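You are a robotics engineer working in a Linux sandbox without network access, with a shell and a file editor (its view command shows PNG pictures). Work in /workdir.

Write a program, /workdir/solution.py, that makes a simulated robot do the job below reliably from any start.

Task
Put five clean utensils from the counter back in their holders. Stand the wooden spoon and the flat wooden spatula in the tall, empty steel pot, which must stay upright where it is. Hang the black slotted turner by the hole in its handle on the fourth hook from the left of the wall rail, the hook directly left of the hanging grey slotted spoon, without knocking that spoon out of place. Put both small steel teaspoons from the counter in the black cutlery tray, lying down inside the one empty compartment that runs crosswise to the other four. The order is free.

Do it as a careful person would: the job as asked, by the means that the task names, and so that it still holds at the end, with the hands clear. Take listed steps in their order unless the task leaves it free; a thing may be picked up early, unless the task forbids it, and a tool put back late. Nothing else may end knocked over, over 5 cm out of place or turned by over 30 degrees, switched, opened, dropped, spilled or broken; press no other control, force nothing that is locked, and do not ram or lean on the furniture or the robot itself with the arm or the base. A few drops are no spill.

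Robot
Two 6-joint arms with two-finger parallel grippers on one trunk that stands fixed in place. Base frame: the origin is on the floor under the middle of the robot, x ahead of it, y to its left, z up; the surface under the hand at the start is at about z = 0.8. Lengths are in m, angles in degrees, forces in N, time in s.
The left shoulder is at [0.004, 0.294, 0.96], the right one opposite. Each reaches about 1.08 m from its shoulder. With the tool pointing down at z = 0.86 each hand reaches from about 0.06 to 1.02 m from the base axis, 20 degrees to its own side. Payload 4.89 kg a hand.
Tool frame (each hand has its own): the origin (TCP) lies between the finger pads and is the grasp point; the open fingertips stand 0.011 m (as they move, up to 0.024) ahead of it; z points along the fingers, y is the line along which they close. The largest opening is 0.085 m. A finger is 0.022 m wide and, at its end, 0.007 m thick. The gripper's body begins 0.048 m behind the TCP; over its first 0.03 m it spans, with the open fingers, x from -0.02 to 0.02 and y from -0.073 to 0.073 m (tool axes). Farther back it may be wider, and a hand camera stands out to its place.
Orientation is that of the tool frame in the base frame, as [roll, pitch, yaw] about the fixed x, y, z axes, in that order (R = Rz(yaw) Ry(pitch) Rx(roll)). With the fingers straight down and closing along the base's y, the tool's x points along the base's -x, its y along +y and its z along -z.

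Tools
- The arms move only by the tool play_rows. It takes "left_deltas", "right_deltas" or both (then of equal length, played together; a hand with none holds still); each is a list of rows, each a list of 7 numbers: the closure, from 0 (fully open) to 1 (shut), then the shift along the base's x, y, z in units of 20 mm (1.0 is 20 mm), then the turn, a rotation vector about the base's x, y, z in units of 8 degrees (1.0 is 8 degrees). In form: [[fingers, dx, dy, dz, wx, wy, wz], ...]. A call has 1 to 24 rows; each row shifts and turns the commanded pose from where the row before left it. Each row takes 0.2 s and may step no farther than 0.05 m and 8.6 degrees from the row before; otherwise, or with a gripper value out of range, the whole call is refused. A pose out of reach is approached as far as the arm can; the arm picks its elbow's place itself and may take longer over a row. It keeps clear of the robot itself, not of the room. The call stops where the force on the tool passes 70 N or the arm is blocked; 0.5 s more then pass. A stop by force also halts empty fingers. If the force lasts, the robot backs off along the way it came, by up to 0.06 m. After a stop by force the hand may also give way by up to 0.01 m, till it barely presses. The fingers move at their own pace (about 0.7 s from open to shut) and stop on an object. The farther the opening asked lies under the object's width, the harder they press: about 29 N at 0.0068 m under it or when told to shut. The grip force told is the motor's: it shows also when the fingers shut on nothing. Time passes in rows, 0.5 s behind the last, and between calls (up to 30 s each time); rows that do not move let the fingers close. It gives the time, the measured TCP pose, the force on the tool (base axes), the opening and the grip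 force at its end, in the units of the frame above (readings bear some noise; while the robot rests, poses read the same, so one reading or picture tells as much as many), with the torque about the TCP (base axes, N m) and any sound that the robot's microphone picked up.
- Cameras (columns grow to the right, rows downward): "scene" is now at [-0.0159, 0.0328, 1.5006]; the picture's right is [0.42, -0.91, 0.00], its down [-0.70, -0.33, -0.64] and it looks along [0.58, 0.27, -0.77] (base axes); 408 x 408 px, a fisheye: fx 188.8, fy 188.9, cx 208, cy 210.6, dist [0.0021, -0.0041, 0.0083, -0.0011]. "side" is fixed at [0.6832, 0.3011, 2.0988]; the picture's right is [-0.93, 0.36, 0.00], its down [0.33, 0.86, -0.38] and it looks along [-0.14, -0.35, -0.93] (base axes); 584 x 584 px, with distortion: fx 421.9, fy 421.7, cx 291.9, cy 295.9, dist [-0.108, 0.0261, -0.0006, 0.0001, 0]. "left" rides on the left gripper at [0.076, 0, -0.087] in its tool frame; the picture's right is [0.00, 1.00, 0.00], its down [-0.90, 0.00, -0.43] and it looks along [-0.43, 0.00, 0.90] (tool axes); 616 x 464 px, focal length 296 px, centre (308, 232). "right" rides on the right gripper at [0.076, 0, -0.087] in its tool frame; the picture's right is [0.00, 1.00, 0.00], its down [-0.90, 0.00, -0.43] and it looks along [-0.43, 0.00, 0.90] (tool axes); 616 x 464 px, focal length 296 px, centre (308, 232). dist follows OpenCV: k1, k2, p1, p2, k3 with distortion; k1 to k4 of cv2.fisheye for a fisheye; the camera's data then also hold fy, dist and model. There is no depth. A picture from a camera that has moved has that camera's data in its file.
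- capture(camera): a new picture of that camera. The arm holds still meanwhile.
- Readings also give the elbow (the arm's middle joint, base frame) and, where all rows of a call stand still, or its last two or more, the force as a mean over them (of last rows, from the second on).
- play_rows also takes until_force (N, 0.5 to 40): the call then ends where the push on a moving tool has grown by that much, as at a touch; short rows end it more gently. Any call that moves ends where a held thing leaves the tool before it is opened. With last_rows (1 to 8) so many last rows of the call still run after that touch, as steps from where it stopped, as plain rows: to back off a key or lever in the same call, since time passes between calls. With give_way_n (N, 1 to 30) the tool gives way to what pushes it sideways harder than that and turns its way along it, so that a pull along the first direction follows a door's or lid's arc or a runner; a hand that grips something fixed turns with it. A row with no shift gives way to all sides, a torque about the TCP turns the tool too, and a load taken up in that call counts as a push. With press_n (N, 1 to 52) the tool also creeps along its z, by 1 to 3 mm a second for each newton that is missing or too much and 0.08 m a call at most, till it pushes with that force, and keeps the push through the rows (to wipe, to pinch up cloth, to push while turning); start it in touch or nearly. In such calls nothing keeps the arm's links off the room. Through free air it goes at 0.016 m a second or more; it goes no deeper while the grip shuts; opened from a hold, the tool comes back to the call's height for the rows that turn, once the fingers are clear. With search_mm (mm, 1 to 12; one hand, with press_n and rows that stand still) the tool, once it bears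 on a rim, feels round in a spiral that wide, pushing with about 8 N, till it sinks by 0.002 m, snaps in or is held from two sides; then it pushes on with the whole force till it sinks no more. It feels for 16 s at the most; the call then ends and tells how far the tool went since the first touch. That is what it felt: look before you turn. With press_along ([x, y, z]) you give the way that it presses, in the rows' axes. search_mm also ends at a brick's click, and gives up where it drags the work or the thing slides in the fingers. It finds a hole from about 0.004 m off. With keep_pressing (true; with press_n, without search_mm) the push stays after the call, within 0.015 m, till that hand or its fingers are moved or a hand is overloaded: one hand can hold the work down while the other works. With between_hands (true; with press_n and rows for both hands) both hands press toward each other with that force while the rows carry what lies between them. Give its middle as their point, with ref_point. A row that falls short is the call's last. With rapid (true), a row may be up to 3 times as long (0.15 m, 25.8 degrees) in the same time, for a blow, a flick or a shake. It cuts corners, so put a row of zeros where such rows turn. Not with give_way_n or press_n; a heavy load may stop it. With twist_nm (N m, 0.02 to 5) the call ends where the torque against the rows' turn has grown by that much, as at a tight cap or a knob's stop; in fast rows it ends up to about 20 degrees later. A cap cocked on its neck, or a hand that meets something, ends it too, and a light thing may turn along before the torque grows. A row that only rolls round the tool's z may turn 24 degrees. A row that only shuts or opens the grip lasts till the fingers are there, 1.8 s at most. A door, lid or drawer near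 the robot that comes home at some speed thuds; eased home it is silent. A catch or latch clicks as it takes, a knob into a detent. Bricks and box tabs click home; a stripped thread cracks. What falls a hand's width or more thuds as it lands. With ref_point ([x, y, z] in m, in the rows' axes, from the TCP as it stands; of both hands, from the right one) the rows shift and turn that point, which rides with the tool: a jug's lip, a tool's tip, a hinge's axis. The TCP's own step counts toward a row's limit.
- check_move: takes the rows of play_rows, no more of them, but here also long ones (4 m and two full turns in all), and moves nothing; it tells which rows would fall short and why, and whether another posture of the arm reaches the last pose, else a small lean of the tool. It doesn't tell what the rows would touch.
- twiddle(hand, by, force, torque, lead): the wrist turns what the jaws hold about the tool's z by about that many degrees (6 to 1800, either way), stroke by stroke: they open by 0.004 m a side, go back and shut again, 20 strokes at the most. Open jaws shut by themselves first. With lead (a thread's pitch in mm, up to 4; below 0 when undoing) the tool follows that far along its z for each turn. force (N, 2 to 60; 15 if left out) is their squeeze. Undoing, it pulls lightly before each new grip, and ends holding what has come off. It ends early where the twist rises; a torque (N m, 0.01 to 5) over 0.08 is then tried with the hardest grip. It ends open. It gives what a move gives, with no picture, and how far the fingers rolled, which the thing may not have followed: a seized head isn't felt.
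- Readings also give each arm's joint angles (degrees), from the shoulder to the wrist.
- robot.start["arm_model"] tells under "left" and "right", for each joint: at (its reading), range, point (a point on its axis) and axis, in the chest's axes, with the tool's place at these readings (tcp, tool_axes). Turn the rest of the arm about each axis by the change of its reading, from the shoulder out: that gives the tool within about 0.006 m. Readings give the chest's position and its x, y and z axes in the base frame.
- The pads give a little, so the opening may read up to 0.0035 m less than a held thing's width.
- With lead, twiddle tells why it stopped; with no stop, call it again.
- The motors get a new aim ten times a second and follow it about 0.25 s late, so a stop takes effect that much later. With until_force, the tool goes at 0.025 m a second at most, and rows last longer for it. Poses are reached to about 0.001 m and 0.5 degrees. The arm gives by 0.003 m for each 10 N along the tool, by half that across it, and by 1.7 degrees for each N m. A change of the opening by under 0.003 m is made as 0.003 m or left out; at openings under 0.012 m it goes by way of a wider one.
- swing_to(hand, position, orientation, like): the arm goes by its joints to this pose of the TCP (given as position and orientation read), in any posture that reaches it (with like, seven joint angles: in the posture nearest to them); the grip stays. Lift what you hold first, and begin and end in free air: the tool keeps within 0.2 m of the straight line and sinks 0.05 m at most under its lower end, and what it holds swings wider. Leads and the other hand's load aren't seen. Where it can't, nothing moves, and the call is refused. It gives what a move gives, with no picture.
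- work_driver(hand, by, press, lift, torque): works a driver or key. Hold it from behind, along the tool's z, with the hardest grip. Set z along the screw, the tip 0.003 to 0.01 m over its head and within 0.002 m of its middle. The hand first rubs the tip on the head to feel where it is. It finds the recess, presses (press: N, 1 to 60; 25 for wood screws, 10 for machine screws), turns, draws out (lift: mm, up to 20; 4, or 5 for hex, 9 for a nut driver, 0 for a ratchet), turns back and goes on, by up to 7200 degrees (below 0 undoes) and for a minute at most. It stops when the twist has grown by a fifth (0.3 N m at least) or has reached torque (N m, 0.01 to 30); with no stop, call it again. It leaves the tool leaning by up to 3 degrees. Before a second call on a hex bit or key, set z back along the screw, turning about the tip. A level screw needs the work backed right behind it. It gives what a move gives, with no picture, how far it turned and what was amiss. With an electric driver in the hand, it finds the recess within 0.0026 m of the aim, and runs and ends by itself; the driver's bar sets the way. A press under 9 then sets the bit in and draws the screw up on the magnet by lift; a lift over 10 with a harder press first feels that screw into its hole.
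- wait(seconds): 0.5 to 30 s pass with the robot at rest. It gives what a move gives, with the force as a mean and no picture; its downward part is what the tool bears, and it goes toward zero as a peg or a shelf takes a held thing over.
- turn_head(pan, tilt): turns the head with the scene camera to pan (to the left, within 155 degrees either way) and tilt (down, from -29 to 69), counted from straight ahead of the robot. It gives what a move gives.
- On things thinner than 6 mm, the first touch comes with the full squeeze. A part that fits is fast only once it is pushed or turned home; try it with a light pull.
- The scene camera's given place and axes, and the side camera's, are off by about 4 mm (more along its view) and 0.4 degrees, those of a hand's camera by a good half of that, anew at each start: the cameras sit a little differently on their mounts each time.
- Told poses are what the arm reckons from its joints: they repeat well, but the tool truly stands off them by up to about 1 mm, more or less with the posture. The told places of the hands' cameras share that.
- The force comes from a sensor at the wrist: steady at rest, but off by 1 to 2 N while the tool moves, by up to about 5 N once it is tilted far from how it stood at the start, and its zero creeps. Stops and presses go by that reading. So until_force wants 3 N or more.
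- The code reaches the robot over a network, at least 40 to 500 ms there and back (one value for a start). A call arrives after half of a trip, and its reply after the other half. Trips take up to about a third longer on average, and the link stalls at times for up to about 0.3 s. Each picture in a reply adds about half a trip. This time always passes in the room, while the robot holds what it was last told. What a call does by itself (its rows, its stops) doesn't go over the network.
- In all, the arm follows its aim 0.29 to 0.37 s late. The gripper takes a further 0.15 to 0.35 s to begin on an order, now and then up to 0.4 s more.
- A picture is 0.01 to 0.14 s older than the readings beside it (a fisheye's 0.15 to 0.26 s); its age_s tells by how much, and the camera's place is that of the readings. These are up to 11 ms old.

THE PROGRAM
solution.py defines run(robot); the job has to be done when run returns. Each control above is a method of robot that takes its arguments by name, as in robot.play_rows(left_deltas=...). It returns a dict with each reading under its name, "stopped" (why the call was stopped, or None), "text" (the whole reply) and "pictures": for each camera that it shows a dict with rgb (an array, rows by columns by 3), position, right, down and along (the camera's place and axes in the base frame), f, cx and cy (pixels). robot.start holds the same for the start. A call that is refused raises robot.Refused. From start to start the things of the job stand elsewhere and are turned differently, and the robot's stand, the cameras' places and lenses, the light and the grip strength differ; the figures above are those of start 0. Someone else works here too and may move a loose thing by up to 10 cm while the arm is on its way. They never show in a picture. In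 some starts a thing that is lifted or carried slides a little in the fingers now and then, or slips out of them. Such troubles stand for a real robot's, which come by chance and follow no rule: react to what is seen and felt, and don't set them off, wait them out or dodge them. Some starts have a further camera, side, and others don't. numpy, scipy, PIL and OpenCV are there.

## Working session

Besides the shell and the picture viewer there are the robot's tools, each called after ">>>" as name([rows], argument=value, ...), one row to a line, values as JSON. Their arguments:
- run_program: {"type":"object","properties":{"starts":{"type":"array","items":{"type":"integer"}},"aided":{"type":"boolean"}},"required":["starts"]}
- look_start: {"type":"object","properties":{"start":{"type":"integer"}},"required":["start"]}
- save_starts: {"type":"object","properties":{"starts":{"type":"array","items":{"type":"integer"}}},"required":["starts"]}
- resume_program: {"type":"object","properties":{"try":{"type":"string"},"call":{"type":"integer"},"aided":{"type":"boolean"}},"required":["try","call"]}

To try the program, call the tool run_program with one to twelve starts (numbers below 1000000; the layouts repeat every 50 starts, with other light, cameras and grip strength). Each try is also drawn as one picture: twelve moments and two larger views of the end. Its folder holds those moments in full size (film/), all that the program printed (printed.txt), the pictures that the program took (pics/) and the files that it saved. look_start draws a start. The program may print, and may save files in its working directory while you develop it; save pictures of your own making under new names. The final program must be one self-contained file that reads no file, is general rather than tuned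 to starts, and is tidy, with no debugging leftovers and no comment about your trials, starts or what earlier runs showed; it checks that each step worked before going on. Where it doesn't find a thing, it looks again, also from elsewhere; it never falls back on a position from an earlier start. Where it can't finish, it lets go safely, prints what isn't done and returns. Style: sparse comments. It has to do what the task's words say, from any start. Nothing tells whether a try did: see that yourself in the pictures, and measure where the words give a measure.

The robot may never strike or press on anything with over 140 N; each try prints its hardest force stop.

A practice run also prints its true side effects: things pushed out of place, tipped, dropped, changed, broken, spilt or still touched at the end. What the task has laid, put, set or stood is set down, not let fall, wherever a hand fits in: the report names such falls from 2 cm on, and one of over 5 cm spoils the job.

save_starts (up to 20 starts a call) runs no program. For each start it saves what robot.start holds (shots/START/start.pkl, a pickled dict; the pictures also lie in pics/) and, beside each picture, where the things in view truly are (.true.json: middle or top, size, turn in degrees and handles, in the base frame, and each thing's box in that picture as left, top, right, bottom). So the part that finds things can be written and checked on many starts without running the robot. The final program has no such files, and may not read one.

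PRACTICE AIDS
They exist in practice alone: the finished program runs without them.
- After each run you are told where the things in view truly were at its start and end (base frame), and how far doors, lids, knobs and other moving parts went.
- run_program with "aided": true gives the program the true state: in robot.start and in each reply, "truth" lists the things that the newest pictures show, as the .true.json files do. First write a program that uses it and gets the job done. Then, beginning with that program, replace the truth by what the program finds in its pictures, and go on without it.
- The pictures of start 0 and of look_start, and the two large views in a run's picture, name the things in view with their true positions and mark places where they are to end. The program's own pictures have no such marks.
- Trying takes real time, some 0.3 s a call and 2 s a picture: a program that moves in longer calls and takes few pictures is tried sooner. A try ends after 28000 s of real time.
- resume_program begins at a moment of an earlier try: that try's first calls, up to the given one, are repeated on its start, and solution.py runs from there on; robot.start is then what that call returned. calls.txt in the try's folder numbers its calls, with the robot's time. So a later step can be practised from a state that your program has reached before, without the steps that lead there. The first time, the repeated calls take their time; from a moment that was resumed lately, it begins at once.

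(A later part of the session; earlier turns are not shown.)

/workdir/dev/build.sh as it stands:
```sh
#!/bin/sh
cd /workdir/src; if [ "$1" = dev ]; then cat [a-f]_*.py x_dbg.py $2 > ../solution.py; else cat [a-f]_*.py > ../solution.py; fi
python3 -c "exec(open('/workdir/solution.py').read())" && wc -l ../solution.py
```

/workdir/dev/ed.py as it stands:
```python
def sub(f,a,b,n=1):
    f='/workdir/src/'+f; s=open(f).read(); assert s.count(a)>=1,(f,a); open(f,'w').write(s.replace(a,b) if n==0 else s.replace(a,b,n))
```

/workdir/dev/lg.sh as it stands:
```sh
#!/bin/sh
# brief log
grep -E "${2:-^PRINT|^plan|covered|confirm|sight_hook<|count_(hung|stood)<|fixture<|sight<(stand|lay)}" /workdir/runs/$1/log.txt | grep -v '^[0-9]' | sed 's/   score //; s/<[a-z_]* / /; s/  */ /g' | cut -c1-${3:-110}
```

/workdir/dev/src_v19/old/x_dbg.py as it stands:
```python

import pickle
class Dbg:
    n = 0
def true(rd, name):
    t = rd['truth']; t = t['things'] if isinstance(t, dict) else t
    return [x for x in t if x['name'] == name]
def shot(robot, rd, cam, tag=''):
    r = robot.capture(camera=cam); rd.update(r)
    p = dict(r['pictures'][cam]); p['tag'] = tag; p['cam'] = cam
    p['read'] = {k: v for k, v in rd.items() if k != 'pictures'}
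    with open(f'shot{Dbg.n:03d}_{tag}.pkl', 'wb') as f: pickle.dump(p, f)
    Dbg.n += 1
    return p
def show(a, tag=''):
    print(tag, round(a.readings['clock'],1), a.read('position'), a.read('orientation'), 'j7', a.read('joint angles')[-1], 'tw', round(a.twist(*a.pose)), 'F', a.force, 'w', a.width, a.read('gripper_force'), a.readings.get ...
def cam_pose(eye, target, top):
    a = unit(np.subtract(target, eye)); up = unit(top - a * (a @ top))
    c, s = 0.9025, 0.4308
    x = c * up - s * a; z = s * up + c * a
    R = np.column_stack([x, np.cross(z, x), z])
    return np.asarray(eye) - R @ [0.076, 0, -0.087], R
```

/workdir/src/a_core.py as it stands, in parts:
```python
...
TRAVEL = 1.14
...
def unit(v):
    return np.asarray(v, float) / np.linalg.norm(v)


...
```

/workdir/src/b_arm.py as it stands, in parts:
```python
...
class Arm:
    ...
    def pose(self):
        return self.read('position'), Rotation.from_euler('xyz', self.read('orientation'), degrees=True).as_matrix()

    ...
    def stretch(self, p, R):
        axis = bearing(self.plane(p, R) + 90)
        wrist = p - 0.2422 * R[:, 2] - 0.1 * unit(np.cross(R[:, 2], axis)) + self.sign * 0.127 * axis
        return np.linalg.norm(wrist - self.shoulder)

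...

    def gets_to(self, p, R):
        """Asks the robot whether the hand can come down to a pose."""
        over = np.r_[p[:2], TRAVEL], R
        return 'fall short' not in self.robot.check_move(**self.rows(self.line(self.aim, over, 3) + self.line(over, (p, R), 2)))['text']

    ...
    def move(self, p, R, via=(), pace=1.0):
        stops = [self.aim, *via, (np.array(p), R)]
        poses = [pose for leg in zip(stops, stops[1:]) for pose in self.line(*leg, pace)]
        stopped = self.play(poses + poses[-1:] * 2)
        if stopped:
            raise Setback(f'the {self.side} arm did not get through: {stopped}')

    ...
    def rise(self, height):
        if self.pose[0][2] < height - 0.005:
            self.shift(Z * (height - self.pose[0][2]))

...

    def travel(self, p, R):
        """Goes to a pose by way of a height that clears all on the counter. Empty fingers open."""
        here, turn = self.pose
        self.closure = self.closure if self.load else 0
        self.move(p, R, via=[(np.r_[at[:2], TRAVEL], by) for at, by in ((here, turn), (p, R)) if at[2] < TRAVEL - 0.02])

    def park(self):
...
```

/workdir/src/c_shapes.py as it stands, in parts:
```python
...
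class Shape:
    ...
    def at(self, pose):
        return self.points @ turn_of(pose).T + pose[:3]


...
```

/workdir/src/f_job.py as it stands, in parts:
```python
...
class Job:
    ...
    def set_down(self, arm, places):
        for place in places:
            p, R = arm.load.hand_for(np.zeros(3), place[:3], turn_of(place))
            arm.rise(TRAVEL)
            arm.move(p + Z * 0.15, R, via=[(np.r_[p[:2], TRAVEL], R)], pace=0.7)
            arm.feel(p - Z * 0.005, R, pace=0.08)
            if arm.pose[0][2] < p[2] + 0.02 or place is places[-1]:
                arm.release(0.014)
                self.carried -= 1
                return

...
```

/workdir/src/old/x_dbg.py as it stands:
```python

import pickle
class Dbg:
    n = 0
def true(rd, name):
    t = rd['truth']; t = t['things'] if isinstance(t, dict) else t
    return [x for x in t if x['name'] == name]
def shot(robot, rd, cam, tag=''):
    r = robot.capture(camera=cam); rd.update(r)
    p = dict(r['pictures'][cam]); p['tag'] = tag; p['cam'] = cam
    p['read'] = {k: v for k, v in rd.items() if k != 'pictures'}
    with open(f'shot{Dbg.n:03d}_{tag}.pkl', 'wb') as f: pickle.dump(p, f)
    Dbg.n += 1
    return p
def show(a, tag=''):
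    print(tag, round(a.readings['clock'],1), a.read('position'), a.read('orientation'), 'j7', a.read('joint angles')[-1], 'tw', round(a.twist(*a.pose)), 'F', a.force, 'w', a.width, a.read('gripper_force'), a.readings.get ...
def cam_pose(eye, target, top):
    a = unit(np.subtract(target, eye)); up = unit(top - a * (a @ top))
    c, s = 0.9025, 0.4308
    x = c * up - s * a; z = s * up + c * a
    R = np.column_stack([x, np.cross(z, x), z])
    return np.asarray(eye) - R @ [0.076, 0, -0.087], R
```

```bash
cd /workdir; grep -n -B14 -A12 "grip failed" runs/022_start38/log.txt | cut -c1-220; grep -c "fell short" runs/022_start38/log.txt; tail -75 runs/022_start38/log.txt | grep -v score | cut -c1-200 | head -5; dev/lg.sh 022_start38 '^PRINT|^plan|covered'
```

```text
154-206 l move<take [0.5914 0.0312 0.9936] err [ 0.4 -0.6  0.6] F [0.2 1.2 0.9] w 0.0851 j7 25.8  
155-shot 31 take left
156-   score confirm<take 0.67 [  0.5503   0.0303   0.8    180.2323   0.    ]
157-plan teaspoon [  0.5503   0.0303   0.8    180.2323   0.    ] left (0, -0.019, (30, -12)) -1.9
158-209 l move<take [0.5819 0.0246 0.9789] err [-0.4 -0.4  0.1] F [-0.1  0.   0.1] w 0.0851 j7 21.9  
159-211 l grip<take [0.5819 0.0246 0.979 ] err [-0.3 -0.3  0.2] F [-0.2  0.   0.1] w 0.0207 j7 21.9  
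160-215 l feel<take [0.5825 0.025  0.8898] err [0.2 0.  1. ] F [-0.1  0.   0. ] w 0.0207 j7 21.5  
161-shot 32 take left
162-   score confirm<take 0.46 [  0.5503   0.0308   0.8    180.5138   0.    ]
163-218 l feel<take [0.5819 0.0262 0.8364] err [-0.4  0.6 -0.4] F [-0.4 -0.1 -0.5] w 0.0207 j7 21.5  
164-220 l feel<take [0.5819 0.0262 0.8276] err [-0.4  0.6  3.8] F [ 0.1 -0.5  1.1] w 0.0207 j7 21.6 stopped in row 7 (left hand): the force on the tool changed by as much as was asked; the c 
165-222 l move<take [0.5819 0.0262 0.8288] err [0.  0.  0.4] F [ 0.5 -0.4 -0.1] w 0.0207 j7 21.6  
166-223 l grip<take [0.5819 0.0262 0.8288] err [0.  0.  0.3] F [ 0.3 -0.7  0. ] w 0.0 j7 21.6  
167-225 l grip<take [0.5819 0.0262 0.8288] err [0.  0.  0.2] F [ 0.4 -0.8  0. ] w 0.0199 j7 21.6  
168:PRINT Setback: the grip failed at the teaspoon
169-227 l move<park [0.6311 0.0052 0.9128] err [ 0.1 -0.8 -0.7] F [-0.6  0.6 -0.1] w 0.0199 j7 21.5  
170-229 l move<park [0.6293 0.0062 1.0633] err [ 249.3 -573.8  -76.7] F [-0.4 -0.1 -0.6] w 0.0848 j7 21.6  
171-PRINT Setback: the left arm did not get through: it fell short
172-230 l move<park [0.6281 0.0075 1.0678] err [ 248.1 -572.5  -72.2] F [-0.1 -0.1 -0.3] w 0.0848 j7 21.6  
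173-PRINT Setback: the left arm did not get through: it fell short
174-231 l move<park [0.6273 0.0076 1.0717] err [ 247.3 -572.4  -68.3] F [ 0.2 -0.6 -0.6] w 0.0848 j7 21.6  
175-PRINT Setback: the left arm did not get through: it fell short
176-232 l move<park [0.6262 0.0085 1.0748] err [ 246.2 -571.5  -65.2] F [-0.2 -0.6 -0.3] w 0.0848 j7 21.6  
177-PRINT Setback: the left arm did not get through: it fell short
178-233 l move<park [0.6249 0.0088 1.0786] err [ 244.9 -571.2  -61.4] F [ 0.2 -0.7 -0.6] w 0.0848 j7 21.6  
179-PRINT Setback: the left arm did not get through: it fell short
180-234 l move<park [0.6245 0.0095 1.0814] err [ 244.5 -570.5  -58.6] F [-0.2 -0.2 -0.8] w 0.0848 j7 21.6  
18
331 r move<park [ 0.3793 -0.5801  1.1401] err [-0.7 -0.1  0.1] F [-0.3  0.5 -1.1] w 0.0851 j7 -48.9  
335 r move<count_laid [ 0.4366 -0.1423  0.9978] err [ 0.1 -0.7  0.8] F [ 0.  -0.7 -1.1] w 0.0851 j7 19.6  
shot 42 count_laid right
   covered 0.222
PRINT Done: both teaspoons in the tray
plan turner [ 0.5859 -0.06 0.8 180.3884 0. ] right (0, -0.024, (-25, 0)) 7.9
plan turner [ 0.5876 -0.0595 0.8 179.7475 0. ] right (0, -0.024, (-25, 0)) 7.9
PRINT Done: the turner on its hook
plan teaspoon [ 0.6841 -0.2808 0.8 92.7445 0. ] right (0, -0.01, (0, 0)) 7.6
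plan teaspoon [ 0.6849 -0.2802 0.8 91.6489 0. ] right (0, -0.01, (0, 0)) 7.6
 covered 0.14400000000000002
plan teaspoon [ 0.5499 0.031 0.8 181.1738 0. ] left (0, -0.019, (30, -12)) -3.6
plan teaspoon [ 0.5503 0.0303 0.8 180.2323 0. ] left (0, -0.019, (30, -12)) -1.9
PRINT Setback: the grip failed at the teaspoon
PRINT Setback: the left arm did not get through: it fell short
PRINT Setback: the left arm did not get through: it fell short
PRINT Setback: the left arm did not get through: it fell short
PRINT Setback: the left arm did not get through: it fell short
PRINT Setback: the left arm did not get through: it fell short
PRINT Setback: the left arm did not get through: it fell short
PRINT Setback: the left arm did not get through: it fell short
PRINT Setback: the left arm did not get through: it fell short
PRINT Setback: the left arm did not get through: it fell short
PRINT Setback: the left arm did not get through: it fell short
PRINT Setback: the left arm did not get through: it fell short
PRINT Setback: the left arm did not get through: it fell short
PRINT Setback: the left arm did not get through: it fell short
PRINT Setback: the left arm did not get through: it fell short
PRINT Setback: the left arm did not get through: it fell short
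PRINT Setback: the left arm did not get through: it fell short
PRINT Setback: the left arm did not get through: it fell short
PRINT Setback: the left arm did not get through: it fell short
plan teaspoon [ 0.4761 -0.0341 0.8 174.2699 0. ] right (0, -0.01, (0, 0)) 7.8
plan teaspoon [ 0.4733 -0.0326 0.8 174.2699 0. ] right (0, -0.01, (0, 0)) 7.8
 covered 0.222
PRINT Done: both teaspoons in the tray
plan wooden spatula [ 0.2903 0.072 0.8 270.0312 0. ] left (0, -0.055, (0, 0)) 7.4
plan wooden spatula [ 0.2895 0.0728 0.8 269.9533 0. ] left (0, -0.055, (0, 0)) 7.4
plan wooden spoon [ 0.3707 0.0688 0.8 269.9975 0. ] left (0, -0.055, (0, 0)) 7.4
plan wooden spoon [ 0.3697 0.0722 0.8 270.0754 0. ] left (0, -0.055, (0, 0)) 7.4
PRINT Done: the wooden spoon and spatula in the pot
```

View /workdir/runs/022_start38/film.png

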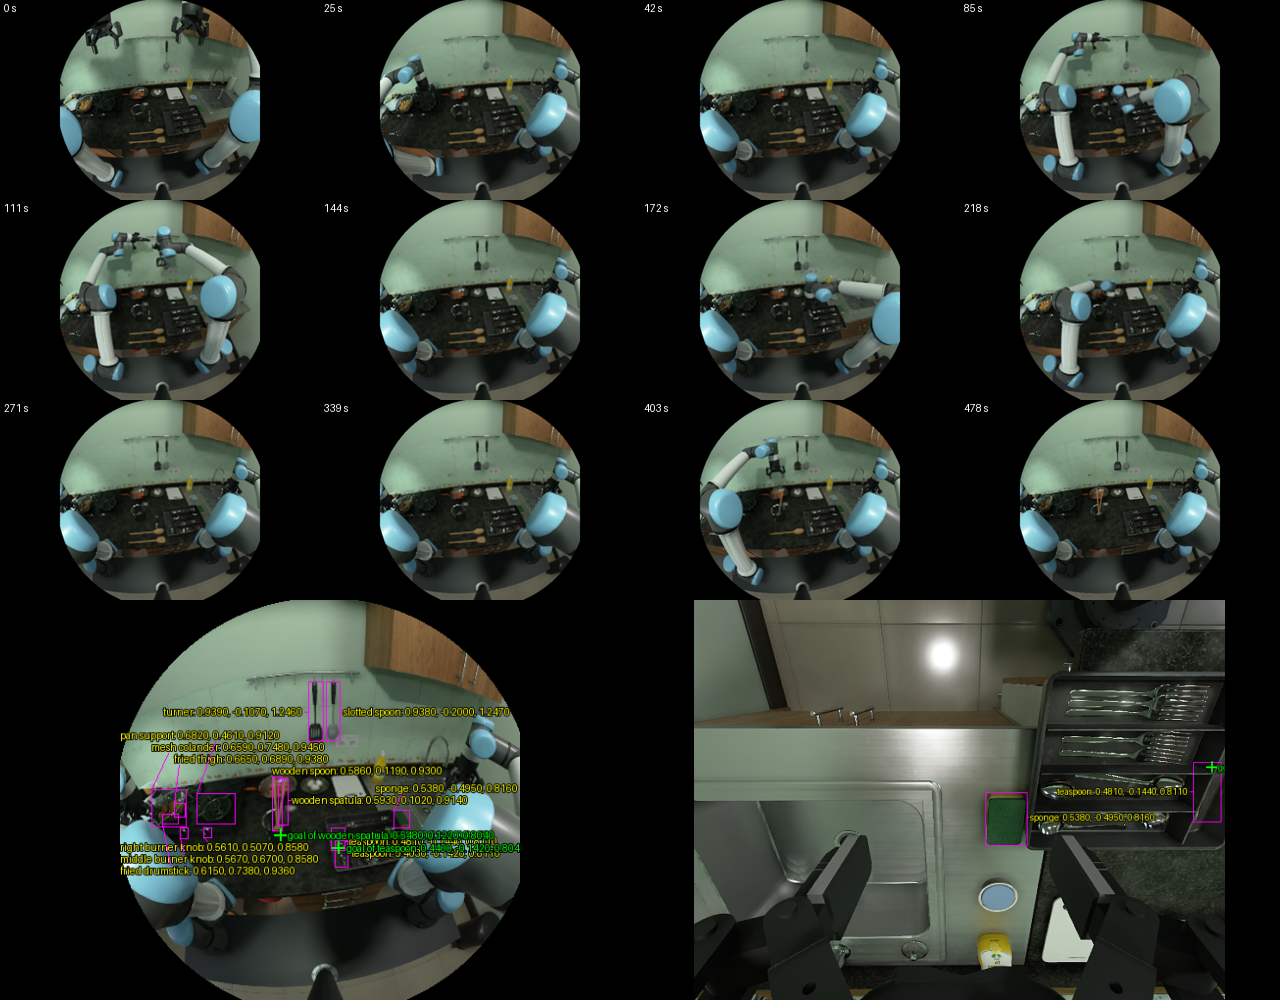

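```bash
cd /workdir/dev; cat ed.py; python3 - <<'E'
from ed import sub
sub('b_arm.py', '''    def gets_to(self, p, R):
        """Asks the robot whether the hand can come down to a pose."""
        over = np.r_[p[:2], TRAVEL], R
''', '''    def over(self, p, R):
        """The pose above another at a height that clears all on the counter, drawn in as far as the reach needs."""
        places = np.r_[p[:2], TRAVEL] + np.outer(np.arange(0, 0.2, 0.01), unit((self.shoulder - p) * (1, 1, 0)))
        return next((place for place in places if self.stretch(place, R) <= 0.795), places[-1]), R

    def gets_to(self, p, R):
        """Asks the robot whether the hand can come down to a pose."""
        over = self.over(p, R)
''')
sub('b_arm.py', '''        """Goes to a pose by way of a height that clears all on the counter. Empty fingers open."""
        here, turn = self.pose
        self.closure = self.closure if self.load else 0
        self.move(p, R, via=[(np.r_[at[:2], TRAVEL], by) for at, by in ((here, turn), (p, R)) if at[2] < TRAVEL - 0.02])
''', '''        """Goes to a pose over all that stands on the counter. Empty fingers open."""
        self.closure = self.closure if self.load else 0
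        self.move(p, R, via=[self.over(*end) for end in (self.pose, (p, R)) if end[0][2] < TRAVEL - 0.02], pace=pace)
''')
sub('b_arm.py', 'def travel(self, p, R):', 'def travel(self, p, R, pace=1.0):')
sub('f_job.py', '''            arm.rise(TRAVEL)
            arm.move(p + Z * 0.15, R, via=[(np.r_[p[:2], TRAVEL], R)], pace=0.7)
''', '''            arm.travel(p + Z * 0.15, R, pace=0.6)
''')
E
cd /workdir; grep -n "TRAVEL" src/[a-f]_*.py; grep -n -B12 -A3 "a finger came down" runs/022_start29/log.txt | cut -c1-200; grep -n -B6 -A3 "not where it was" runs/022_start27/log.txt | cut -c1-200;  dev/lg.sh 022_start29 '^plan tur'; dev/lg.sh 022_start27 '^plan tur'
```

```text
def sub(f,a,b,n=1):
    f='/workdir/src/'+f; s=open(f).read(); assert s.count(a)>=1,(f,a); open(f,'w').write(s.replace(a,b) if n==0 else s.replace(a,b,n))
src/a_core.py:13:TRAVEL = 1.14
src/b_arm.py:46:        places = np.r_[p[:2], TRAVEL] + np.outer(np.arange(0, 0.2, 0.01), unit((self.shoulder - p) * (1, 1, 0)))
src/b_arm.py:116:        self.move(p, R, via=[self.over(*end) for end in (self.pose, (p, R)) if end[0][2] < TRAVEL - 0.02], pace=pace)
src/b_arm.py:119:        place = np.array([0.38, 0.58 * self.sign, TRAVEL])
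src/f_job.py:64:            views += [arm.look_down(shift + (*spot, TRAVEL + 0.087)) for spot in spots]
42-   score sight_hook<hang 0.42 [ 0.8717 -0.0572  1.4215  0.      0.    ]
43-plan turner [  0.5385  -0.0099   0.8    180.0828   0.    ] right (0, -0.024, (-25, 0)) 7.8
44-83 r move<take [ 0.4815 -0.01    0.9938] err [-0.1 -0.   0.8] F [-0.2 -0.2  0.1] w 0.0851 j7 31.0  
45-shot 10 take right
46-   score confirm<take 0.64 [  0.5385  -0.0102   0.8    179.9748   0.    ]
47-plan turner [  0.5385  -0.0102   0.8    179.9748   0.    ] right (0, -0.024, (-25, 0)) 7.8
48-86 r move<take [ 0.5572 -0.0103  0.9769] err [ 0.1 -0.1  0.7] F [ 0.7 -1.  -0.9] w 0.0851 j7 29.9  
49-88 r grip<take [ 0.5571 -0.0103  0.977 ] err [-0.1 -0.1  0.6] F [ 0.5 -1.  -0.7] w 0.0221 j7 29.9  
50-93 r feel<take [ 0.5571 -0.0104  0.886 ] err [-0.  -0.2 -0.2] F [ 0.4 -1.2 -0.3] w 0.0221 j7 29.9  
51-shot 11 take right
52-   score confirm<take 0.52 [  0.5385  -0.0096   0.8    179.6981   0.    ]
53-96 r feel<take [ 0.5572 -0.01    0.8456] err [ 0.1 -0.3 11.4] F [ 0.8 -1.  -0.1] w 0.0221 j7 30.5 stopped in row 11 (right hand): the force on the tool changed by as much as was asked; the 
54:PRINT Setback: a finger came down on something at the turner
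55-101 l move<park [0.379  0.5811 1.1398] err [-1.   1.1 -0.2] F [-0.7 -0.9  0.5] w 0.0851 j7 -48.9  
56-104 r move<park [ 0.5153 -0.0097  0.9365] err [ 0.4 -0.4  0.2] F [ 1.  -0.9 -0.9] w 0.0221 j7 32.9  
57-109 r move<park [ 0.3797 -0.5804  1.14  ] err [-0.3 -0.4  0. ] F [-0.1  0.4 -0.5] w 0.0851 j7 -48.8  
47-plan turner [  0.586   -0.0103   0.8    179.6108   0.    ] right (0, -0.024, (-25, 0)) 7.8
48-82 r move<take [ 0.6054 -0.0108  0.9759] err [ 0.8 -0.4 -0.3] F [ 0.6 -0.3  0.5] w 0.0851 j7 28.0  
49-84 r grip<take [ 0.6054 -0.0109  0.976 ] err [ 0.6 -0.4 -0.1] F [ 0.8 -0.1  0.4] w 0.022 j7 28.0  
50-88 r feel<take [ 0.6051 -0.0103  0.8863] err [0.5 0.1 0.1] F [ 0.3 -0.6  0.7] w 0.022 j7 28.0  
51-shot 11 take right
52-   score confirm<take 0.03 [  0.5859  -0.0142   0.8    177.2892   0.    ]
53:PRINT Setback: the turner is not where it was
54-93 l move<park [0.3794 0.5802 1.1397] err [-0.6  0.2 -0.3] F [ 0.7 -0.1  0.7] w 0.0851 j7 -48.7  
55-96 r move<park [ 0.5631 -0.0105  0.9774] err [ 0.5 -0.4  0.3] F [ 0.7 -0.3  0.3] w 0.022 j7 30.1  
56-100 r move<park [ 0.3799 -0.5808  1.1401] err [-0.1 -0.8  0.1] F [-0.5 -0.2 -0.1] w 0.0848 j7 -48.8  
plan turner [ 0.5385 -0.0099 0.8 180.0828 0. ] right (0, -0.024, (-25, 0)) 7.8
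plan turner [ 0.5385 -0.0102 0.8 179.9748 0. ] right (0, -0.024, (-25, 0)) 7.8
plan turner [ 0.5687 0.0012 0.8 179.8826 0. ] right (0, -0.014, (-25, 0)) 7.3
plan turner [ 0.5677 0.0014 0.8 180.1342 0. ] right (0, -0.014, (-25, 0)) 7.3
plan turner [ 0.5859 -0.0111 0.8 179.6108 0. ] right (0, -0.024, (-25, 0)) 7.8
plan turner [ 0.586 -0.0103 0.8 179.6108 0. ] right (0, -0.024, (-25, 0)) 7.8
plan turner [ 0.6353 0.0368 0.8 180.9873 0. ] right (0, -0.024, (-25, 0)) 7.8
plan turner [ 0.6333 0.0361 0.8 180.8064 0. ] right (0, -0.024, (-25, 0)) 7.8
```

```bash
cd /workdir; dev/build.sh dev
```

```text
1111 ../solution.py
```

>>> run_program(starts=[32,33,34,35,36,37,39,88])

```text
start 32: the program ran to its end; ended at 600 s after 227 calls; force stops 0; side effects: none; picture: runs/023_start32/film.png
truly, at the start (base frame, m): wooden spoon middle [0.32, 0.17, 0.808], turned -90.0 degrees; oil pot top [0.548, 0.295, 0.804], turned 122.0 degrees; wooden spatula middle [0.24, 0.17, 0.806], turned -90.0 degrees; turner middle [0.54, 0.04, 0.81], turned 180.0 degrees; fourth utensil rail hook top [0.887, -0.007, 1.405], turned -90.0 degrees; teaspoon middle [0.563, 0.133, 0.807], turned 175.0 degrees; cutlery tray top [0.39, -0.042, 0.804], turned 0.0 degrees; teaspoon middle [0.586, -0.176, 0.807], turned 110.0 degrees; slotted spoon middle [0.888, -0.1, 1.247], turned 173.0 degrees
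truly, at the end (base frame, m): wooden spoon middle [0.584, 0.303, 0.931], turned -167.0 degrees; oil pot top [0.546, 0.295, 0.804], turned 122.0 degrees; wooden spatula middle [0.595, 0.288, 0.914], turned 173.0 degrees; turner middle [0.888, -0.007, 1.246], turned -2.0 degrees; fourth utensil rail hook top [0.887, -0.007, 1.405], turned -90.0 degrees; teaspoon middle [0.413, -0.04, 0.811], turned -176.0 degrees; cutlery tray top [0.39, -0.042, 0.804], turned 0.0 degrees; teaspoon middle [0.353, -0.031, 0.811], turned -165.0 degrees; slotted spoon middle [0.888, -0.1, 1.247], turned 173.0 degrees; right burner knob middle [0.511, 0.607, 0.858], turned to -0.0 degrees (shut 0.0, open 170.0); pan support middle [0.632, 0.561, 0.912], turned -94.0 degrees; middle burner knob middle [0.517, 0.77, 0.858], turned to -0.0 degrees (shut 0.0, open 170.0); fried thigh middle [0.616, 0.789, 0.938], turned -90.0 degrees; fried drumstick middle [0.565, 0.838, 0.936], turned -90.0 degrees; sponge middle [0.488, -0.395, 0.816]; mesh colander middle [0.609, 0.848, 0.945], turned -90.0 degrees
truly, parts that move: right burner knob turns from 0 (shut) to 170 (open) degrees: -0 at the start, -0 to -0 on the way, -0 at the end; middle burner knob turns from 0 (shut) to 170 (open) degrees: -0 at the start, -0 to -0 on the way, -0 at the end; kitchen scale tare button slides from 0 (shut) to 2 (open) mm: -0 at the start, -0 to -0 on the way, -0 at the end; top right unit drawer slides from 0 (shut) to 595 (open) mm: 0 at the start, 0 to 0 on the way, 0 at the end; socket switch turns from -7 (shut) to 7 (open) degrees: -7 at the start, -7 to -7 on the way, -7 at the end; second socket switch turns from -7 (shut) to 7 (open) degrees: 7 at the start, 7 to 7 on the way, 7 at the end
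Setback: the turner is not where it was
Done: the turner on its hook
Setback: the teaspoon slipped out
Done: both teaspoons in the tray
Done: the wooden spoon and spatula in the pot

start 33: the program ran to its end; ended at 446 s after 184 calls; force stops 0; side effects: none; picture: runs/023_start33/film.png
truly, at the start (base frame, m): wooden spoon middle [0.32, 0.07, 0.808], turned -90.0 degrees; oil pot top [0.589, 0.162, 0.804], turned 73.0 degrees; wooden spatula middle [0.24, 0.07, 0.806], turned -90.0 degrees; turner middle [0.54, -0.06, 0.81], turned 180.0 degrees; fourth utensil rail hook top [0.887, -0.107, 1.405], turned -90.0 degrees; teaspoon middle [0.445, 0.204, 0.807], turned 96.0 degrees; cutlery tray top [0.39, -0.142, 0.804], turned 0.0 degrees; teaspoon middle [0.58, -0.251, 0.807], turned 95.0 degrees; slotted spoon middle [0.888, -0.2, 1.247], turned 173.0 degrees
truly, at the end (base frame, m): wooden spoon middle [0.627, 0.167, 0.929], turned -177.0 degrees; oil pot top [0.588, 0.163, 0.804], turned 74.0 degrees; wooden spatula middle [0.635, 0.147, 0.914], turned 163.0 degrees; turner middle [0.89, -0.107, 1.246], turned 1.0 degrees; fourth utensil rail hook top [0.887, -0.107, 1.405], turned -90.0 degrees; teaspoon middle [0.429, -0.145, 0.811], turned -169.0 degrees; cutlery tray top [0.39, -0.142, 0.804], turned 0.0 degrees; teaspoon middle [0.352, -0.143, 0.811], turned -176.0 degrees; slotted spoon middle [0.888, -0.2, 1.247], turned 173.0 degrees; right burner knob middle [0.511, 0.507, 0.858], turned to -0.0 degrees (shut 0.0, open 170.0); fried drumstick middle [0.565, 0.738, 0.936], turned -90.0 degrees; middle burner knob middle [0.517, 0.67, 0.858], turned to -0.0 degrees (shut 0.0, open 170.0); fried thigh middle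 [0.616, 0.689, 0.938], turned -90.0 degrees; mesh colander middle [0.609, 0.748, 0.945], turned -90.0 degrees; sponge middle [0.488, -0.495, 0.816]; pan support middle [0.632, 0.461, 0.912], turned -94.0 degrees
truly, parts that move: right burner knob turns from 0 (shut) to 170 (open) degrees: -0 at the start, -0 to -0 on the way, -0 at the end; middle burner knob turns from 0 (shut) to 170 (open) degrees: -0 at the start, -0 to -0 on the way, -0 at the end; second socket switch turns from -7 (shut) to 7 (open) degrees: 7 at the start, 7 to 7 on the way, 7 at the end; socket switch turns from -7 (shut) to 7 (open) degrees: -7 at the start, -7 to -7 on the way, -7 at the end; top right unit drawer slides from 0 (shut) to 595 (open) mm: 0 at the start, 0 to 0 on the way, 0 at the end; kitchen scale tare button slides from 0 (shut) to 2 (open) mm: -0 at the start, -0 to -0 on the way, -0 at the end
Done: the turner on its hook
Done: both teaspoons in the tray
Done: the wooden spoon and spatula in the pot

start 34: the program ran to its end; ended at 501 s after 210 calls; force stops 0; side effects: none; picture: runs/023_start34/film.png
truly, at the start (base frame, m): wooden spoon middle [0.37, 0.07, 0.808], turned -90.0 degrees; oil pot top [0.588, 0.213, 0.804], turned -164.0 degrees; wooden spatula middle [0.295, 0.167, 0.806], turned -87.0 degrees; turner middle [0.59, -0.06, 0.81], turned 180.0 degrees; fourth utensil rail hook top [0.937, -0.107, 1.405], turned -90.0 degrees; teaspoon middle [0.531, 0.038, 0.807], turned 166.0 degrees; cutlery tray top [0.44, -0.142, 0.804], turned 0.0 degrees; teaspoon middle [0.671, -0.283, 0.807], turned -104.0 degrees; slotted spoon middle [0.938, -0.2, 1.247], turned 173.0 degrees
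truly, at the end (base frame, m): wooden spoon middle [0.625, 0.214, 0.93], turned -174.0 degrees; oil pot top [0.588, 0.213, 0.804], turned -164.0 degrees; wooden spatula middle [0.636, 0.199, 0.915], turned 166.0 degrees; turner middle [0.94, -0.107, 1.246], turned -9.0 degrees; fourth utensil rail hook top [0.937, -0.107, 1.405], turned -90.0 degrees; teaspoon middle [0.401, -0.134, 0.811], turned -167.0 degrees; cutlery tray top [0.44, -0.142, 0.804], turned 0.0 degrees; teaspoon middle [0.479, -0.143, 0.811], turned -176.0 degrees; slotted spoon middle [0.938, -0.2, 1.247], turned 173.0 degrees; right burner knob middle [0.561, 0.507, 0.858], turned to -0.0 degrees (shut 0.0, open 170.0); middle burner knob middle [0.567, 0.67, 0.858], turned to -0.0 degrees (shut 0.0, open 170.0); fried drumstick middle [0.615, 0.738, 0.936], turned -90.0 degrees; fried thigh middle [0.666, 0.689, 0.938], turned -90.0 degrees; sponge middle [0.538, -0.495, 0.816]; mesh colander middle [0.659, 0.748, 0.945], turned -90.0 degrees; pan support middle [0.682, 0.461, 0.912], turned -94.0 degrees
truly, parts that move: right burner knob turns from 0 (shut) to 170 (open) degrees: -0 at the start, -0 to -0 on the way, -0 at the end; middle burner knob turns from 0 (shut) to 170 (open) degrees: -0 at the start, -0 to -0 on the way, -0 at the end; top right unit drawer slides from 0 (shut) to 595 (open) mm: 0 at the start, 0 to 0 on the way, 0 at the end; socket switch turns from -7 (shut) to 7 (open) degrees: -7 at the start, -7 to -7 on the way, -7 at the end; second socket switch turns from -7 (shut) to 7 (open) degrees: 7 at the start, 7 to 7 on the way, 7 at the end; kitchen scale tare button slides from 0 (shut) to 2 (open) mm: -0 at the start, -0 to -0 on the way, -0 at the end
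Done: the turner on its hook
Setback: the teaspoon is not where it was
Done: both teaspoons in the tray
Done: the wooden spoon and spatula in the pot

start 35: the program ran to its end; ended at 430 s after 184 calls; force stops 0; side effects: none; picture: runs/023_start35/film.png
truly, at the start (base frame, m): wooden spoon middle [0.32, 0.07, 0.808], turned -90.0 degrees; oil pot top [0.507, 0.149, 0.804], turned -45.0 degrees; wooden spatula middle [0.24, 0.07, 0.806], turned -90.0 degrees; turner middle [0.54, -0.06, 0.81], turned 180.0 degrees; fourth utensil rail hook top [0.887, -0.107, 1.405], turned -90.0 degrees; teaspoon middle [0.482, 0.014, 0.807], turned 176.0 degrees; cutlery tray top [0.39, -0.142, 0.804], turned 0.0 degrees; teaspoon middle [0.619, -0.31, 0.807], turned 60.0 degrees; slotted spoon middle [0.888, -0.2, 1.247], turned 173.0 degrees
truly, at the end (base frame, m): wooden spoon middle [0.545, 0.143, 0.932], turned 176.0 degrees; oil pot top [0.506, 0.149, 0.804], turned -45.0 degrees; wooden spatula middle [0.552, 0.129, 0.914], turned 158.0 degrees; turner middle [0.889, -0.107, 1.246], turned -15.0 degrees; fourth utensil rail hook top [0.887, -0.107, 1.405], turned -90.0 degrees; teaspoon middle [0.353, -0.143, 0.811], turned -175.0 degrees; cutlery tray top [0.39, -0.142, 0.804], turned 0.0 degrees; teaspoon middle [0.429, -0.145, 0.812], turned -171.0 degrees; slotted spoon middle [0.888, -0.2, 1.247], turned 173.0 degrees; right burner knob middle [0.511, 0.507, 0.858], turned to -0.0 degrees (shut 0.0, open 170.0); fried drumstick middle [0.565, 0.738, 0.936], turned -90.0 degrees; middle burner knob middle [0.517, 0.67, 0.858], turned to -0.0 degrees (shut 0.0, open 170.0); fried thigh middle [0.616, 0.689, 0.938], turned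 -90.0 degrees; mesh colander middle [0.609, 0.748, 0.945], turned -90.0 degrees; sponge middle [0.488, -0.495, 0.816]; pan support middle [0.632, 0.461, 0.912], turned -94.0 degrees
truly, parts that move: right burner knob turns from 0 (shut) to 170 (open) degrees: -0 at the start, -0 to -0 on the way, -0 at the end; middle burner knob turns from 0 (shut) to 170 (open) degrees: -0 at the start, -0 to -0 on the way, -0 at the end; socket switch turns from -7 (shut) to 7 (open) degrees: -7 at the start, -7 to -7 on the way, -7 at the end; top right unit drawer slides from 0 (shut) to 595 (open) mm: 0 at the start, 0 to 0 on the way, 0 at the end; kitchen scale tare button slides from 0 (shut) to 2 (open) mm: -0 at the start, -0 to -0 on the way, -0 at the end
Done: the turner on its hook
Done: both teaspoons in the tray
Done: the wooden spoon and spatula in the pot

start 36: the program ran to its end; ended at 820 s after 338 calls; force stops 0; side effects: none; picture: runs/023_start36/film.png
truly, at the start (base frame, m): wooden spoon middle [0.32, 0.12, 0.808], turned -90.0 degrees; oil pot top [0.476, 0.262, 0.804], turned 38.0 degrees; wooden spatula middle [0.237, 0.137, 0.806], turned 97.0 degrees; turner middle [0.54, -0.01, 0.81], turned -180.0 degrees; fourth utensil rail hook top [0.887, -0.057, 1.405], turned -90.0 degrees; teaspoon middle [0.61, 0.091, 0.807], turned -164.0 degrees; cutlery tray top [0.39, -0.092, 0.804], turned 0.0 degrees; teaspoon middle [0.617, -0.151, 0.807], turned -115.0 degrees; slotted spoon middle [0.888, -0.15, 1.247], turned 173.0 degrees; soup spoon middle [0.505, -0.293, 0.813], turned -96.0 degrees; soup spoon middle [0.479, -0.233, 0.813], turned 84.0 degrees; spoon middle [0.436, -0.293, 0.813], turned -96.0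 degrees; cutlery tray middle [0.39, -0.23, 0.825], turned 0.0 degrees; spoon middle [0.412, -0.233, 0.813], turned 84.0 degrees; fork middle [0.369, -0.263, 0.815], turned 89.0 degrees; sponge middle [0.488, -0.445, 0.816]
truly, at the end (base frame, m): wooden spoon middle [0.514, 0.268, 0.93], turned -172.0 degrees; oil pot top [0.476, 0.262, 0.804], turned 38.0 degrees; wooden spatula middle [0.524, 0.25, 0.914], turned 168.0 degrees; turner middle [0.888, -0.057, 1.246], turned 0.0 degrees; fourth utensil rail hook top [0.887, -0.057, 1.405], turned -90.0 degrees; teaspoon middle [0.352, -0.092, 0.815], turned 164.0 degrees; cutlery tray top [0.39, -0.092, 0.804], turned 0.0 degrees; teaspoon middle [0.411, -0.084, 0.811], turned -165.0 degrees; slotted spoon middle [0.888, -0.15, 1.247], turned 173.0 degrees; right burner knob middle [0.511, 0.557, 0.858], turned to -0.0 degrees (shut 0.0, open 170.0); middle burner knob middle [0.517, 0.72, 0.858], turned to -0.0 degrees (shut 0.0, open 170.0); pan support middle [0.632, 0.511, 0.912], turned -94.0 degrees; fried thigh middle [0.615, 0.739, 0.938], turned -90.0 degrees; fried drumstick middle [0.565, 0.788, 0.936], turned -90.0 degrees; sponge middle [0.488, -0.445, 0.816]; mesh colander middle [0.609, 0.798, 0.945], turned -90.0 degrees
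truly, parts that move: right burner knob turns from 0 (shut) to 170 (open) degrees: -0 at the start, -0 to -0 on the way, -0 at the end; middle burner knob turns from 0 (shut) to 170 (open) degrees: -0 at the start, -0 to -0 on the way, -0 at the end; socket switch turns from -7 (shut) to 7 (open) degrees: -7 at the start, -7 to -7 on the way, -7 at the end; second socket switch turns from -7 (shut) to 7 (open) degrees: 7 at the start, 7 to 7 on the way, 7 at the end; kitchen scale tare button slides from 0 (shut) to 2 (open) mm: -0 at the start, -0 to -0 on the way, -0 at the end; top right unit drawer slides from 0 (shut) to 595 (open) mm: 0 at the start, 0 to 0 on the way, 0 at the end
Done: the turner on its hook
Setback: the teaspoon slipped out
Setback: a finger came down on something at the teaspoon
Setback: the teaspoon slipped out
Setback: the teaspoon slipped out
Done: both teaspoons in the tray
Setback: the wooden spoon slipped out
Done: the wooden spoon and spatula in the pot

start 37: the program ran to its end; ended at 583 s after 232 calls; force stops 0; side effects: none; picture: runs/023_start37/film.png
truly, at the start (base frame, m): wooden spoon middle [0.32, 0.12, 0.808], turned -90.0 degrees; oil pot top [0.557, 0.24, 0.804], turned 85.0 degrees; wooden spatula middle [0.24, 0.12, 0.806], turned -90.0 degrees; turner middle [0.54, -0.01, 0.81], turned 180.0 degrees; fourth utensil rail hook top [0.887, -0.057, 1.405], turned -90.0 degrees; teaspoon middle [0.488, 0.091, 0.807], turned 8.0 degrees; cutlery tray top [0.39, -0.092, 0.804], turned 0.0 degrees; teaspoon middle [0.611, -0.219, 0.807], turned 79.0 degrees; slotted spoon middle [0.888, -0.15, 1.247], turned 173.0 degrees
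truly, at the end (base frame, m): wooden spoon middle [0.596, 0.245, 0.931], turned -172.0 degrees; oil pot top [0.557, 0.24, 0.804], turned 85.0 degrees; wooden spatula middle [0.605, 0.228, 0.915], turned 168.0 degrees; turner middle [0.89, -0.057, 1.246], turned 9.0 degrees; fourth utensil rail hook top [0.887, -0.057, 1.405], turned -90.0 degrees; teaspoon middle [0.43, -0.094, 0.812], turned -168.0 degrees; cutlery tray top [0.39, -0.092, 0.804], turned 0.0 degrees; teaspoon middle [0.361, -0.093, 0.811], turned -175.0 degrees; slotted spoon middle [0.888, -0.15, 1.247], turned 173.0 degrees; right burner knob middle [0.511, 0.557, 0.858], turned to -0.0 degrees (shut 0.0, open 170.0); middle burner knob middle [0.517, 0.72, 0.858], turned to -0.0 degrees (shut 0.0, open 170.0); pan support middle [0.632, 0.511, 0.912], turned -94.0 degrees; fried thigh middle [0.616, 0.739, 0.938], turned -90.0 degrees; fried drumstick middle [0.565, 0.788, 0.936], turned -90.0 degrees; sponge middle [0.488, -0.445, 0.816]; mesh colander middle [0.609, 0.798, 0.945], turned -90.0 degrees
truly, parts that move: right burner knob turns from 0 (shut) to 170 (open) degrees: -0 at the start, -0 to -0 on the way, -0 at the end; middle burner knob turns from 0 (shut) to 170 (open) degrees: -0 at the start, -0 to -0 on the way, -0 at the end; socket switch turns from -7 (shut) to 7 (open) degrees: -7 at the start, -7 to -7 on the way, -7 at the end; second socket switch turns from -7 (shut) to 7 (open) degrees: 7 at the start, 7 to 7 on the way, 7 at the end; kitchen scale tare button slides from 0 (shut) to 2 (open) mm: -0 at the start, -0 to -0 on the way, -0 at the end; top right unit drawer slides from 0 (shut) to 595 (open) mm: 0 at the start, 0 to 0 on the way, 0 at the end; second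 right unit drawer slides from 0 (shut) to 595 (open) mm: 0 at the start, 0 to 0 on the way, 0 at the end
Done: the turner on its hook
Setback: the teaspoon slipped out
Setback: the teaspoon slipped out
Done: both teaspoons in the tray
Done: the wooden spoon and spatula in the pot

start 39: the program ran to its end; ended at 509 s after 211 calls; force stops 0; side effects: none; picture: runs/023_start39/film.png
truly, at the start (base frame, m): wooden spoon middle [0.32, 0.12, 0.808], turned -90.0 degrees; oil pot top [0.566, 0.24, 0.804], turned 115.0 degrees; wooden spatula middle [0.24, 0.12, 0.806], turned -90.0 degrees; turner middle [0.54, -0.01, 0.81], turned 180.0 degrees; fourth utensil rail hook top [0.887, -0.057, 1.405], turned -90.0 degrees; teaspoon middle [0.533, 0.077, 0.807], turned -11.0 degrees; cutlery tray top [0.39, -0.092, 0.804], turned 0.0 degrees; teaspoon middle [0.62, -0.251, 0.807], turned -62.0 degrees; slotted spoon middle [0.888, -0.15, 1.247], turned 173.0 degrees
truly, at the end (base frame, m): wooden spoon middle [0.601, 0.244, 0.933], turned -172.0 degrees; oil pot top [0.564, 0.24, 0.804], turned 115.0 degrees; wooden spatula middle [0.611, 0.227, 0.914], turned 168.0 degrees; turner middle [0.89, -0.057, 1.246], turned -9.0 degrees; fourth utensil rail hook top [0.887, -0.057, 1.405], turned -90.0 degrees; teaspoon middle [0.431, -0.092, 0.811], turned -176.0 degrees; cutlery tray top [0.39, -0.092, 0.804], turned 0.0 degrees; teaspoon middle [0.352, -0.085, 0.811], turned -169.0 degrees; slotted spoon middle [0.888, -0.15, 1.247], turned 173.0 degrees; right burner knob middle [0.511, 0.557, 0.858], turned to -0.0 degrees (shut 0.0, open 170.0); middle burner knob middle [0.517, 0.72, 0.858], turned to -0.0 degrees (shut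 0.0, open 170.0); pan support middle [0.632, 0.511, 0.912], turned -94.0 degrees; fried thigh middle [0.616, 0.739, 0.938], turned -90.0 degrees; fried drumstick middle [0.565, 0.788, 0.936], turned -90.0 degrees; sponge middle [0.488, -0.445, 0.816]; mesh colander middle [0.609, 0.798, 0.945], turned -90.0 degrees
truly, parts that move: right burner knob turns from 0 (shut) to 170 (open) degrees: -0 at the start, -0 to -0 on the way, -0 at the end; middle burner knob turns from 0 (shut) to 170 (open) degrees: -0 at the start, -0 to -0 on the way, -0 at the end; socket switch turns from -7 (shut) to 7 (open) degrees: -7 at the start, -7 to -7 on the way, -7 at the end; second socket switch turns from -7 (shut) to 7 (open) degrees: 7 at the start, 7 to 7 on the way, 7 at the end; kitchen scale tare button slides from 0 (shut) to 2 (open) mm: -0 at the start, -0 to -0 on the way, -0 at the end; top right unit drawer slides from 0 (shut) to 595 (open) mm: 0 at the start, 0 to 0 on the way, 0 at the end
Done: the turner on its hook
Setback: the teaspoon is not where it was
Done: both teaspoons in the tray
Done: the wooden spoon and spatula in the pot

start 88: the program ran to its end; ended at 397 s after 186 calls; force stops 0; side effects: none; picture: runs/023_start88/film.png
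truly, at the start (base frame, m): wooden spoon middle [0.37, 0.07, 0.808], turned -90.0 degrees; oil pot top [0.549, 0.121, 0.804], turned -1.0 degrees; wooden spatula middle [0.29, 0.07, 0.806], turned -90.0 degrees; turner middle [0.59, -0.06, 0.81], turned 180.0 degrees; fourth utensil rail hook top [0.937, -0.107, 1.405], turned -90.0 degrees; teaspoon middle [0.55, 0.03, 0.807], turned 180.0 degrees; cutlery tray top [0.44, -0.142, 0.804], turned 0.0 degrees; teaspoon middle [0.684, -0.28, 0.807], turned 92.0 degrees; slotted spoon middle [0.938, -0.2, 1.247], turned 173.0 degrees; pan support middle [0.682, 0.461, 0.912], turned -94.0 degrees; steel pot for used oil middle [0.549, 0.121, 0.858], turned -1.0 degrees; right burner knob middle [0.561, 0.507, 0.858], turned to -0.0 degrees (shut 0.0, open 170.0)
truly, at the end (base frame, m): wooden spoon middle [0.588, 0.12, 0.929], turned 177.0 degrees; oil pot top [0.549, 0.121, 0.804], turned -1.0 degrees; wooden spatula middle [0.595, 0.101, 0.914], turned 157.0 degrees; turner middle [0.94, -0.107, 1.246], turned -2.0 degrees; fourth utensil rail hook top [0.937, -0.107, 1.405], turned -90.0 degrees; teaspoon middle [0.481, -0.143, 0.811], turned -174.0 degrees; cutlery tray top [0.44, -0.142, 0.804], turned 0.0 degrees; teaspoon middle [0.403, -0.135, 0.811], turned -170.0 degrees; slotted spoon middle [0.938, -0.2, 1.247], turned 173.0 degrees; right burner knob middle [0.561, 0.507, 0.858], turned to -0.0 degrees (shut 0.0, open 170.0); fried drumstick middle [0.615, 0.738, 0.936], turned -90.0 degrees; fried thigh middle [0.666, 0.689, 0.938], turned -90.0 degrees; sponge middle [0.538, -0.495, 0.816]; mesh colander middle [0.659, 0.748, 0.945], turned -90.0 degrees; pan support middle [0.682, 0.461, 0.912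], turned -94.0 degrees; fried thigh middle [0.644, 0.805, 0.943], turned -90.0 degrees
truly, parts that move: right burner knob turns from 0 (shut) to 170 (open) degrees: -0 at the start, -0 to -0 on the way, -0 at the end; middle burner knob turns from 0 (shut) to 170 (open) degrees: -0 at the start, -0 to -0 on the way, -0 at the end; top right unit drawer slides from 0 (shut) to 595 (open) mm: 0 at the start, 0 to 0 on the way, 0 at the end; socket switch turns from -7 (shut) to 7 (open) degrees: -7 at the start, -7 to -7 on the way, -7 at the end; second socket switch turns from -7 (shut) to 7 (open) degrees: 7 at the start, 7 to 7 on the way, 7 at the end; kitchen scale tare button slides from 0 (shut) to 2 (open) mm: -0 at the start, -0 to -0 on the way, -0 at the end
Done: the turner on its hook
Done: both teaspoons in the tray
Done: the wooden spoon and spatula in the pot
```

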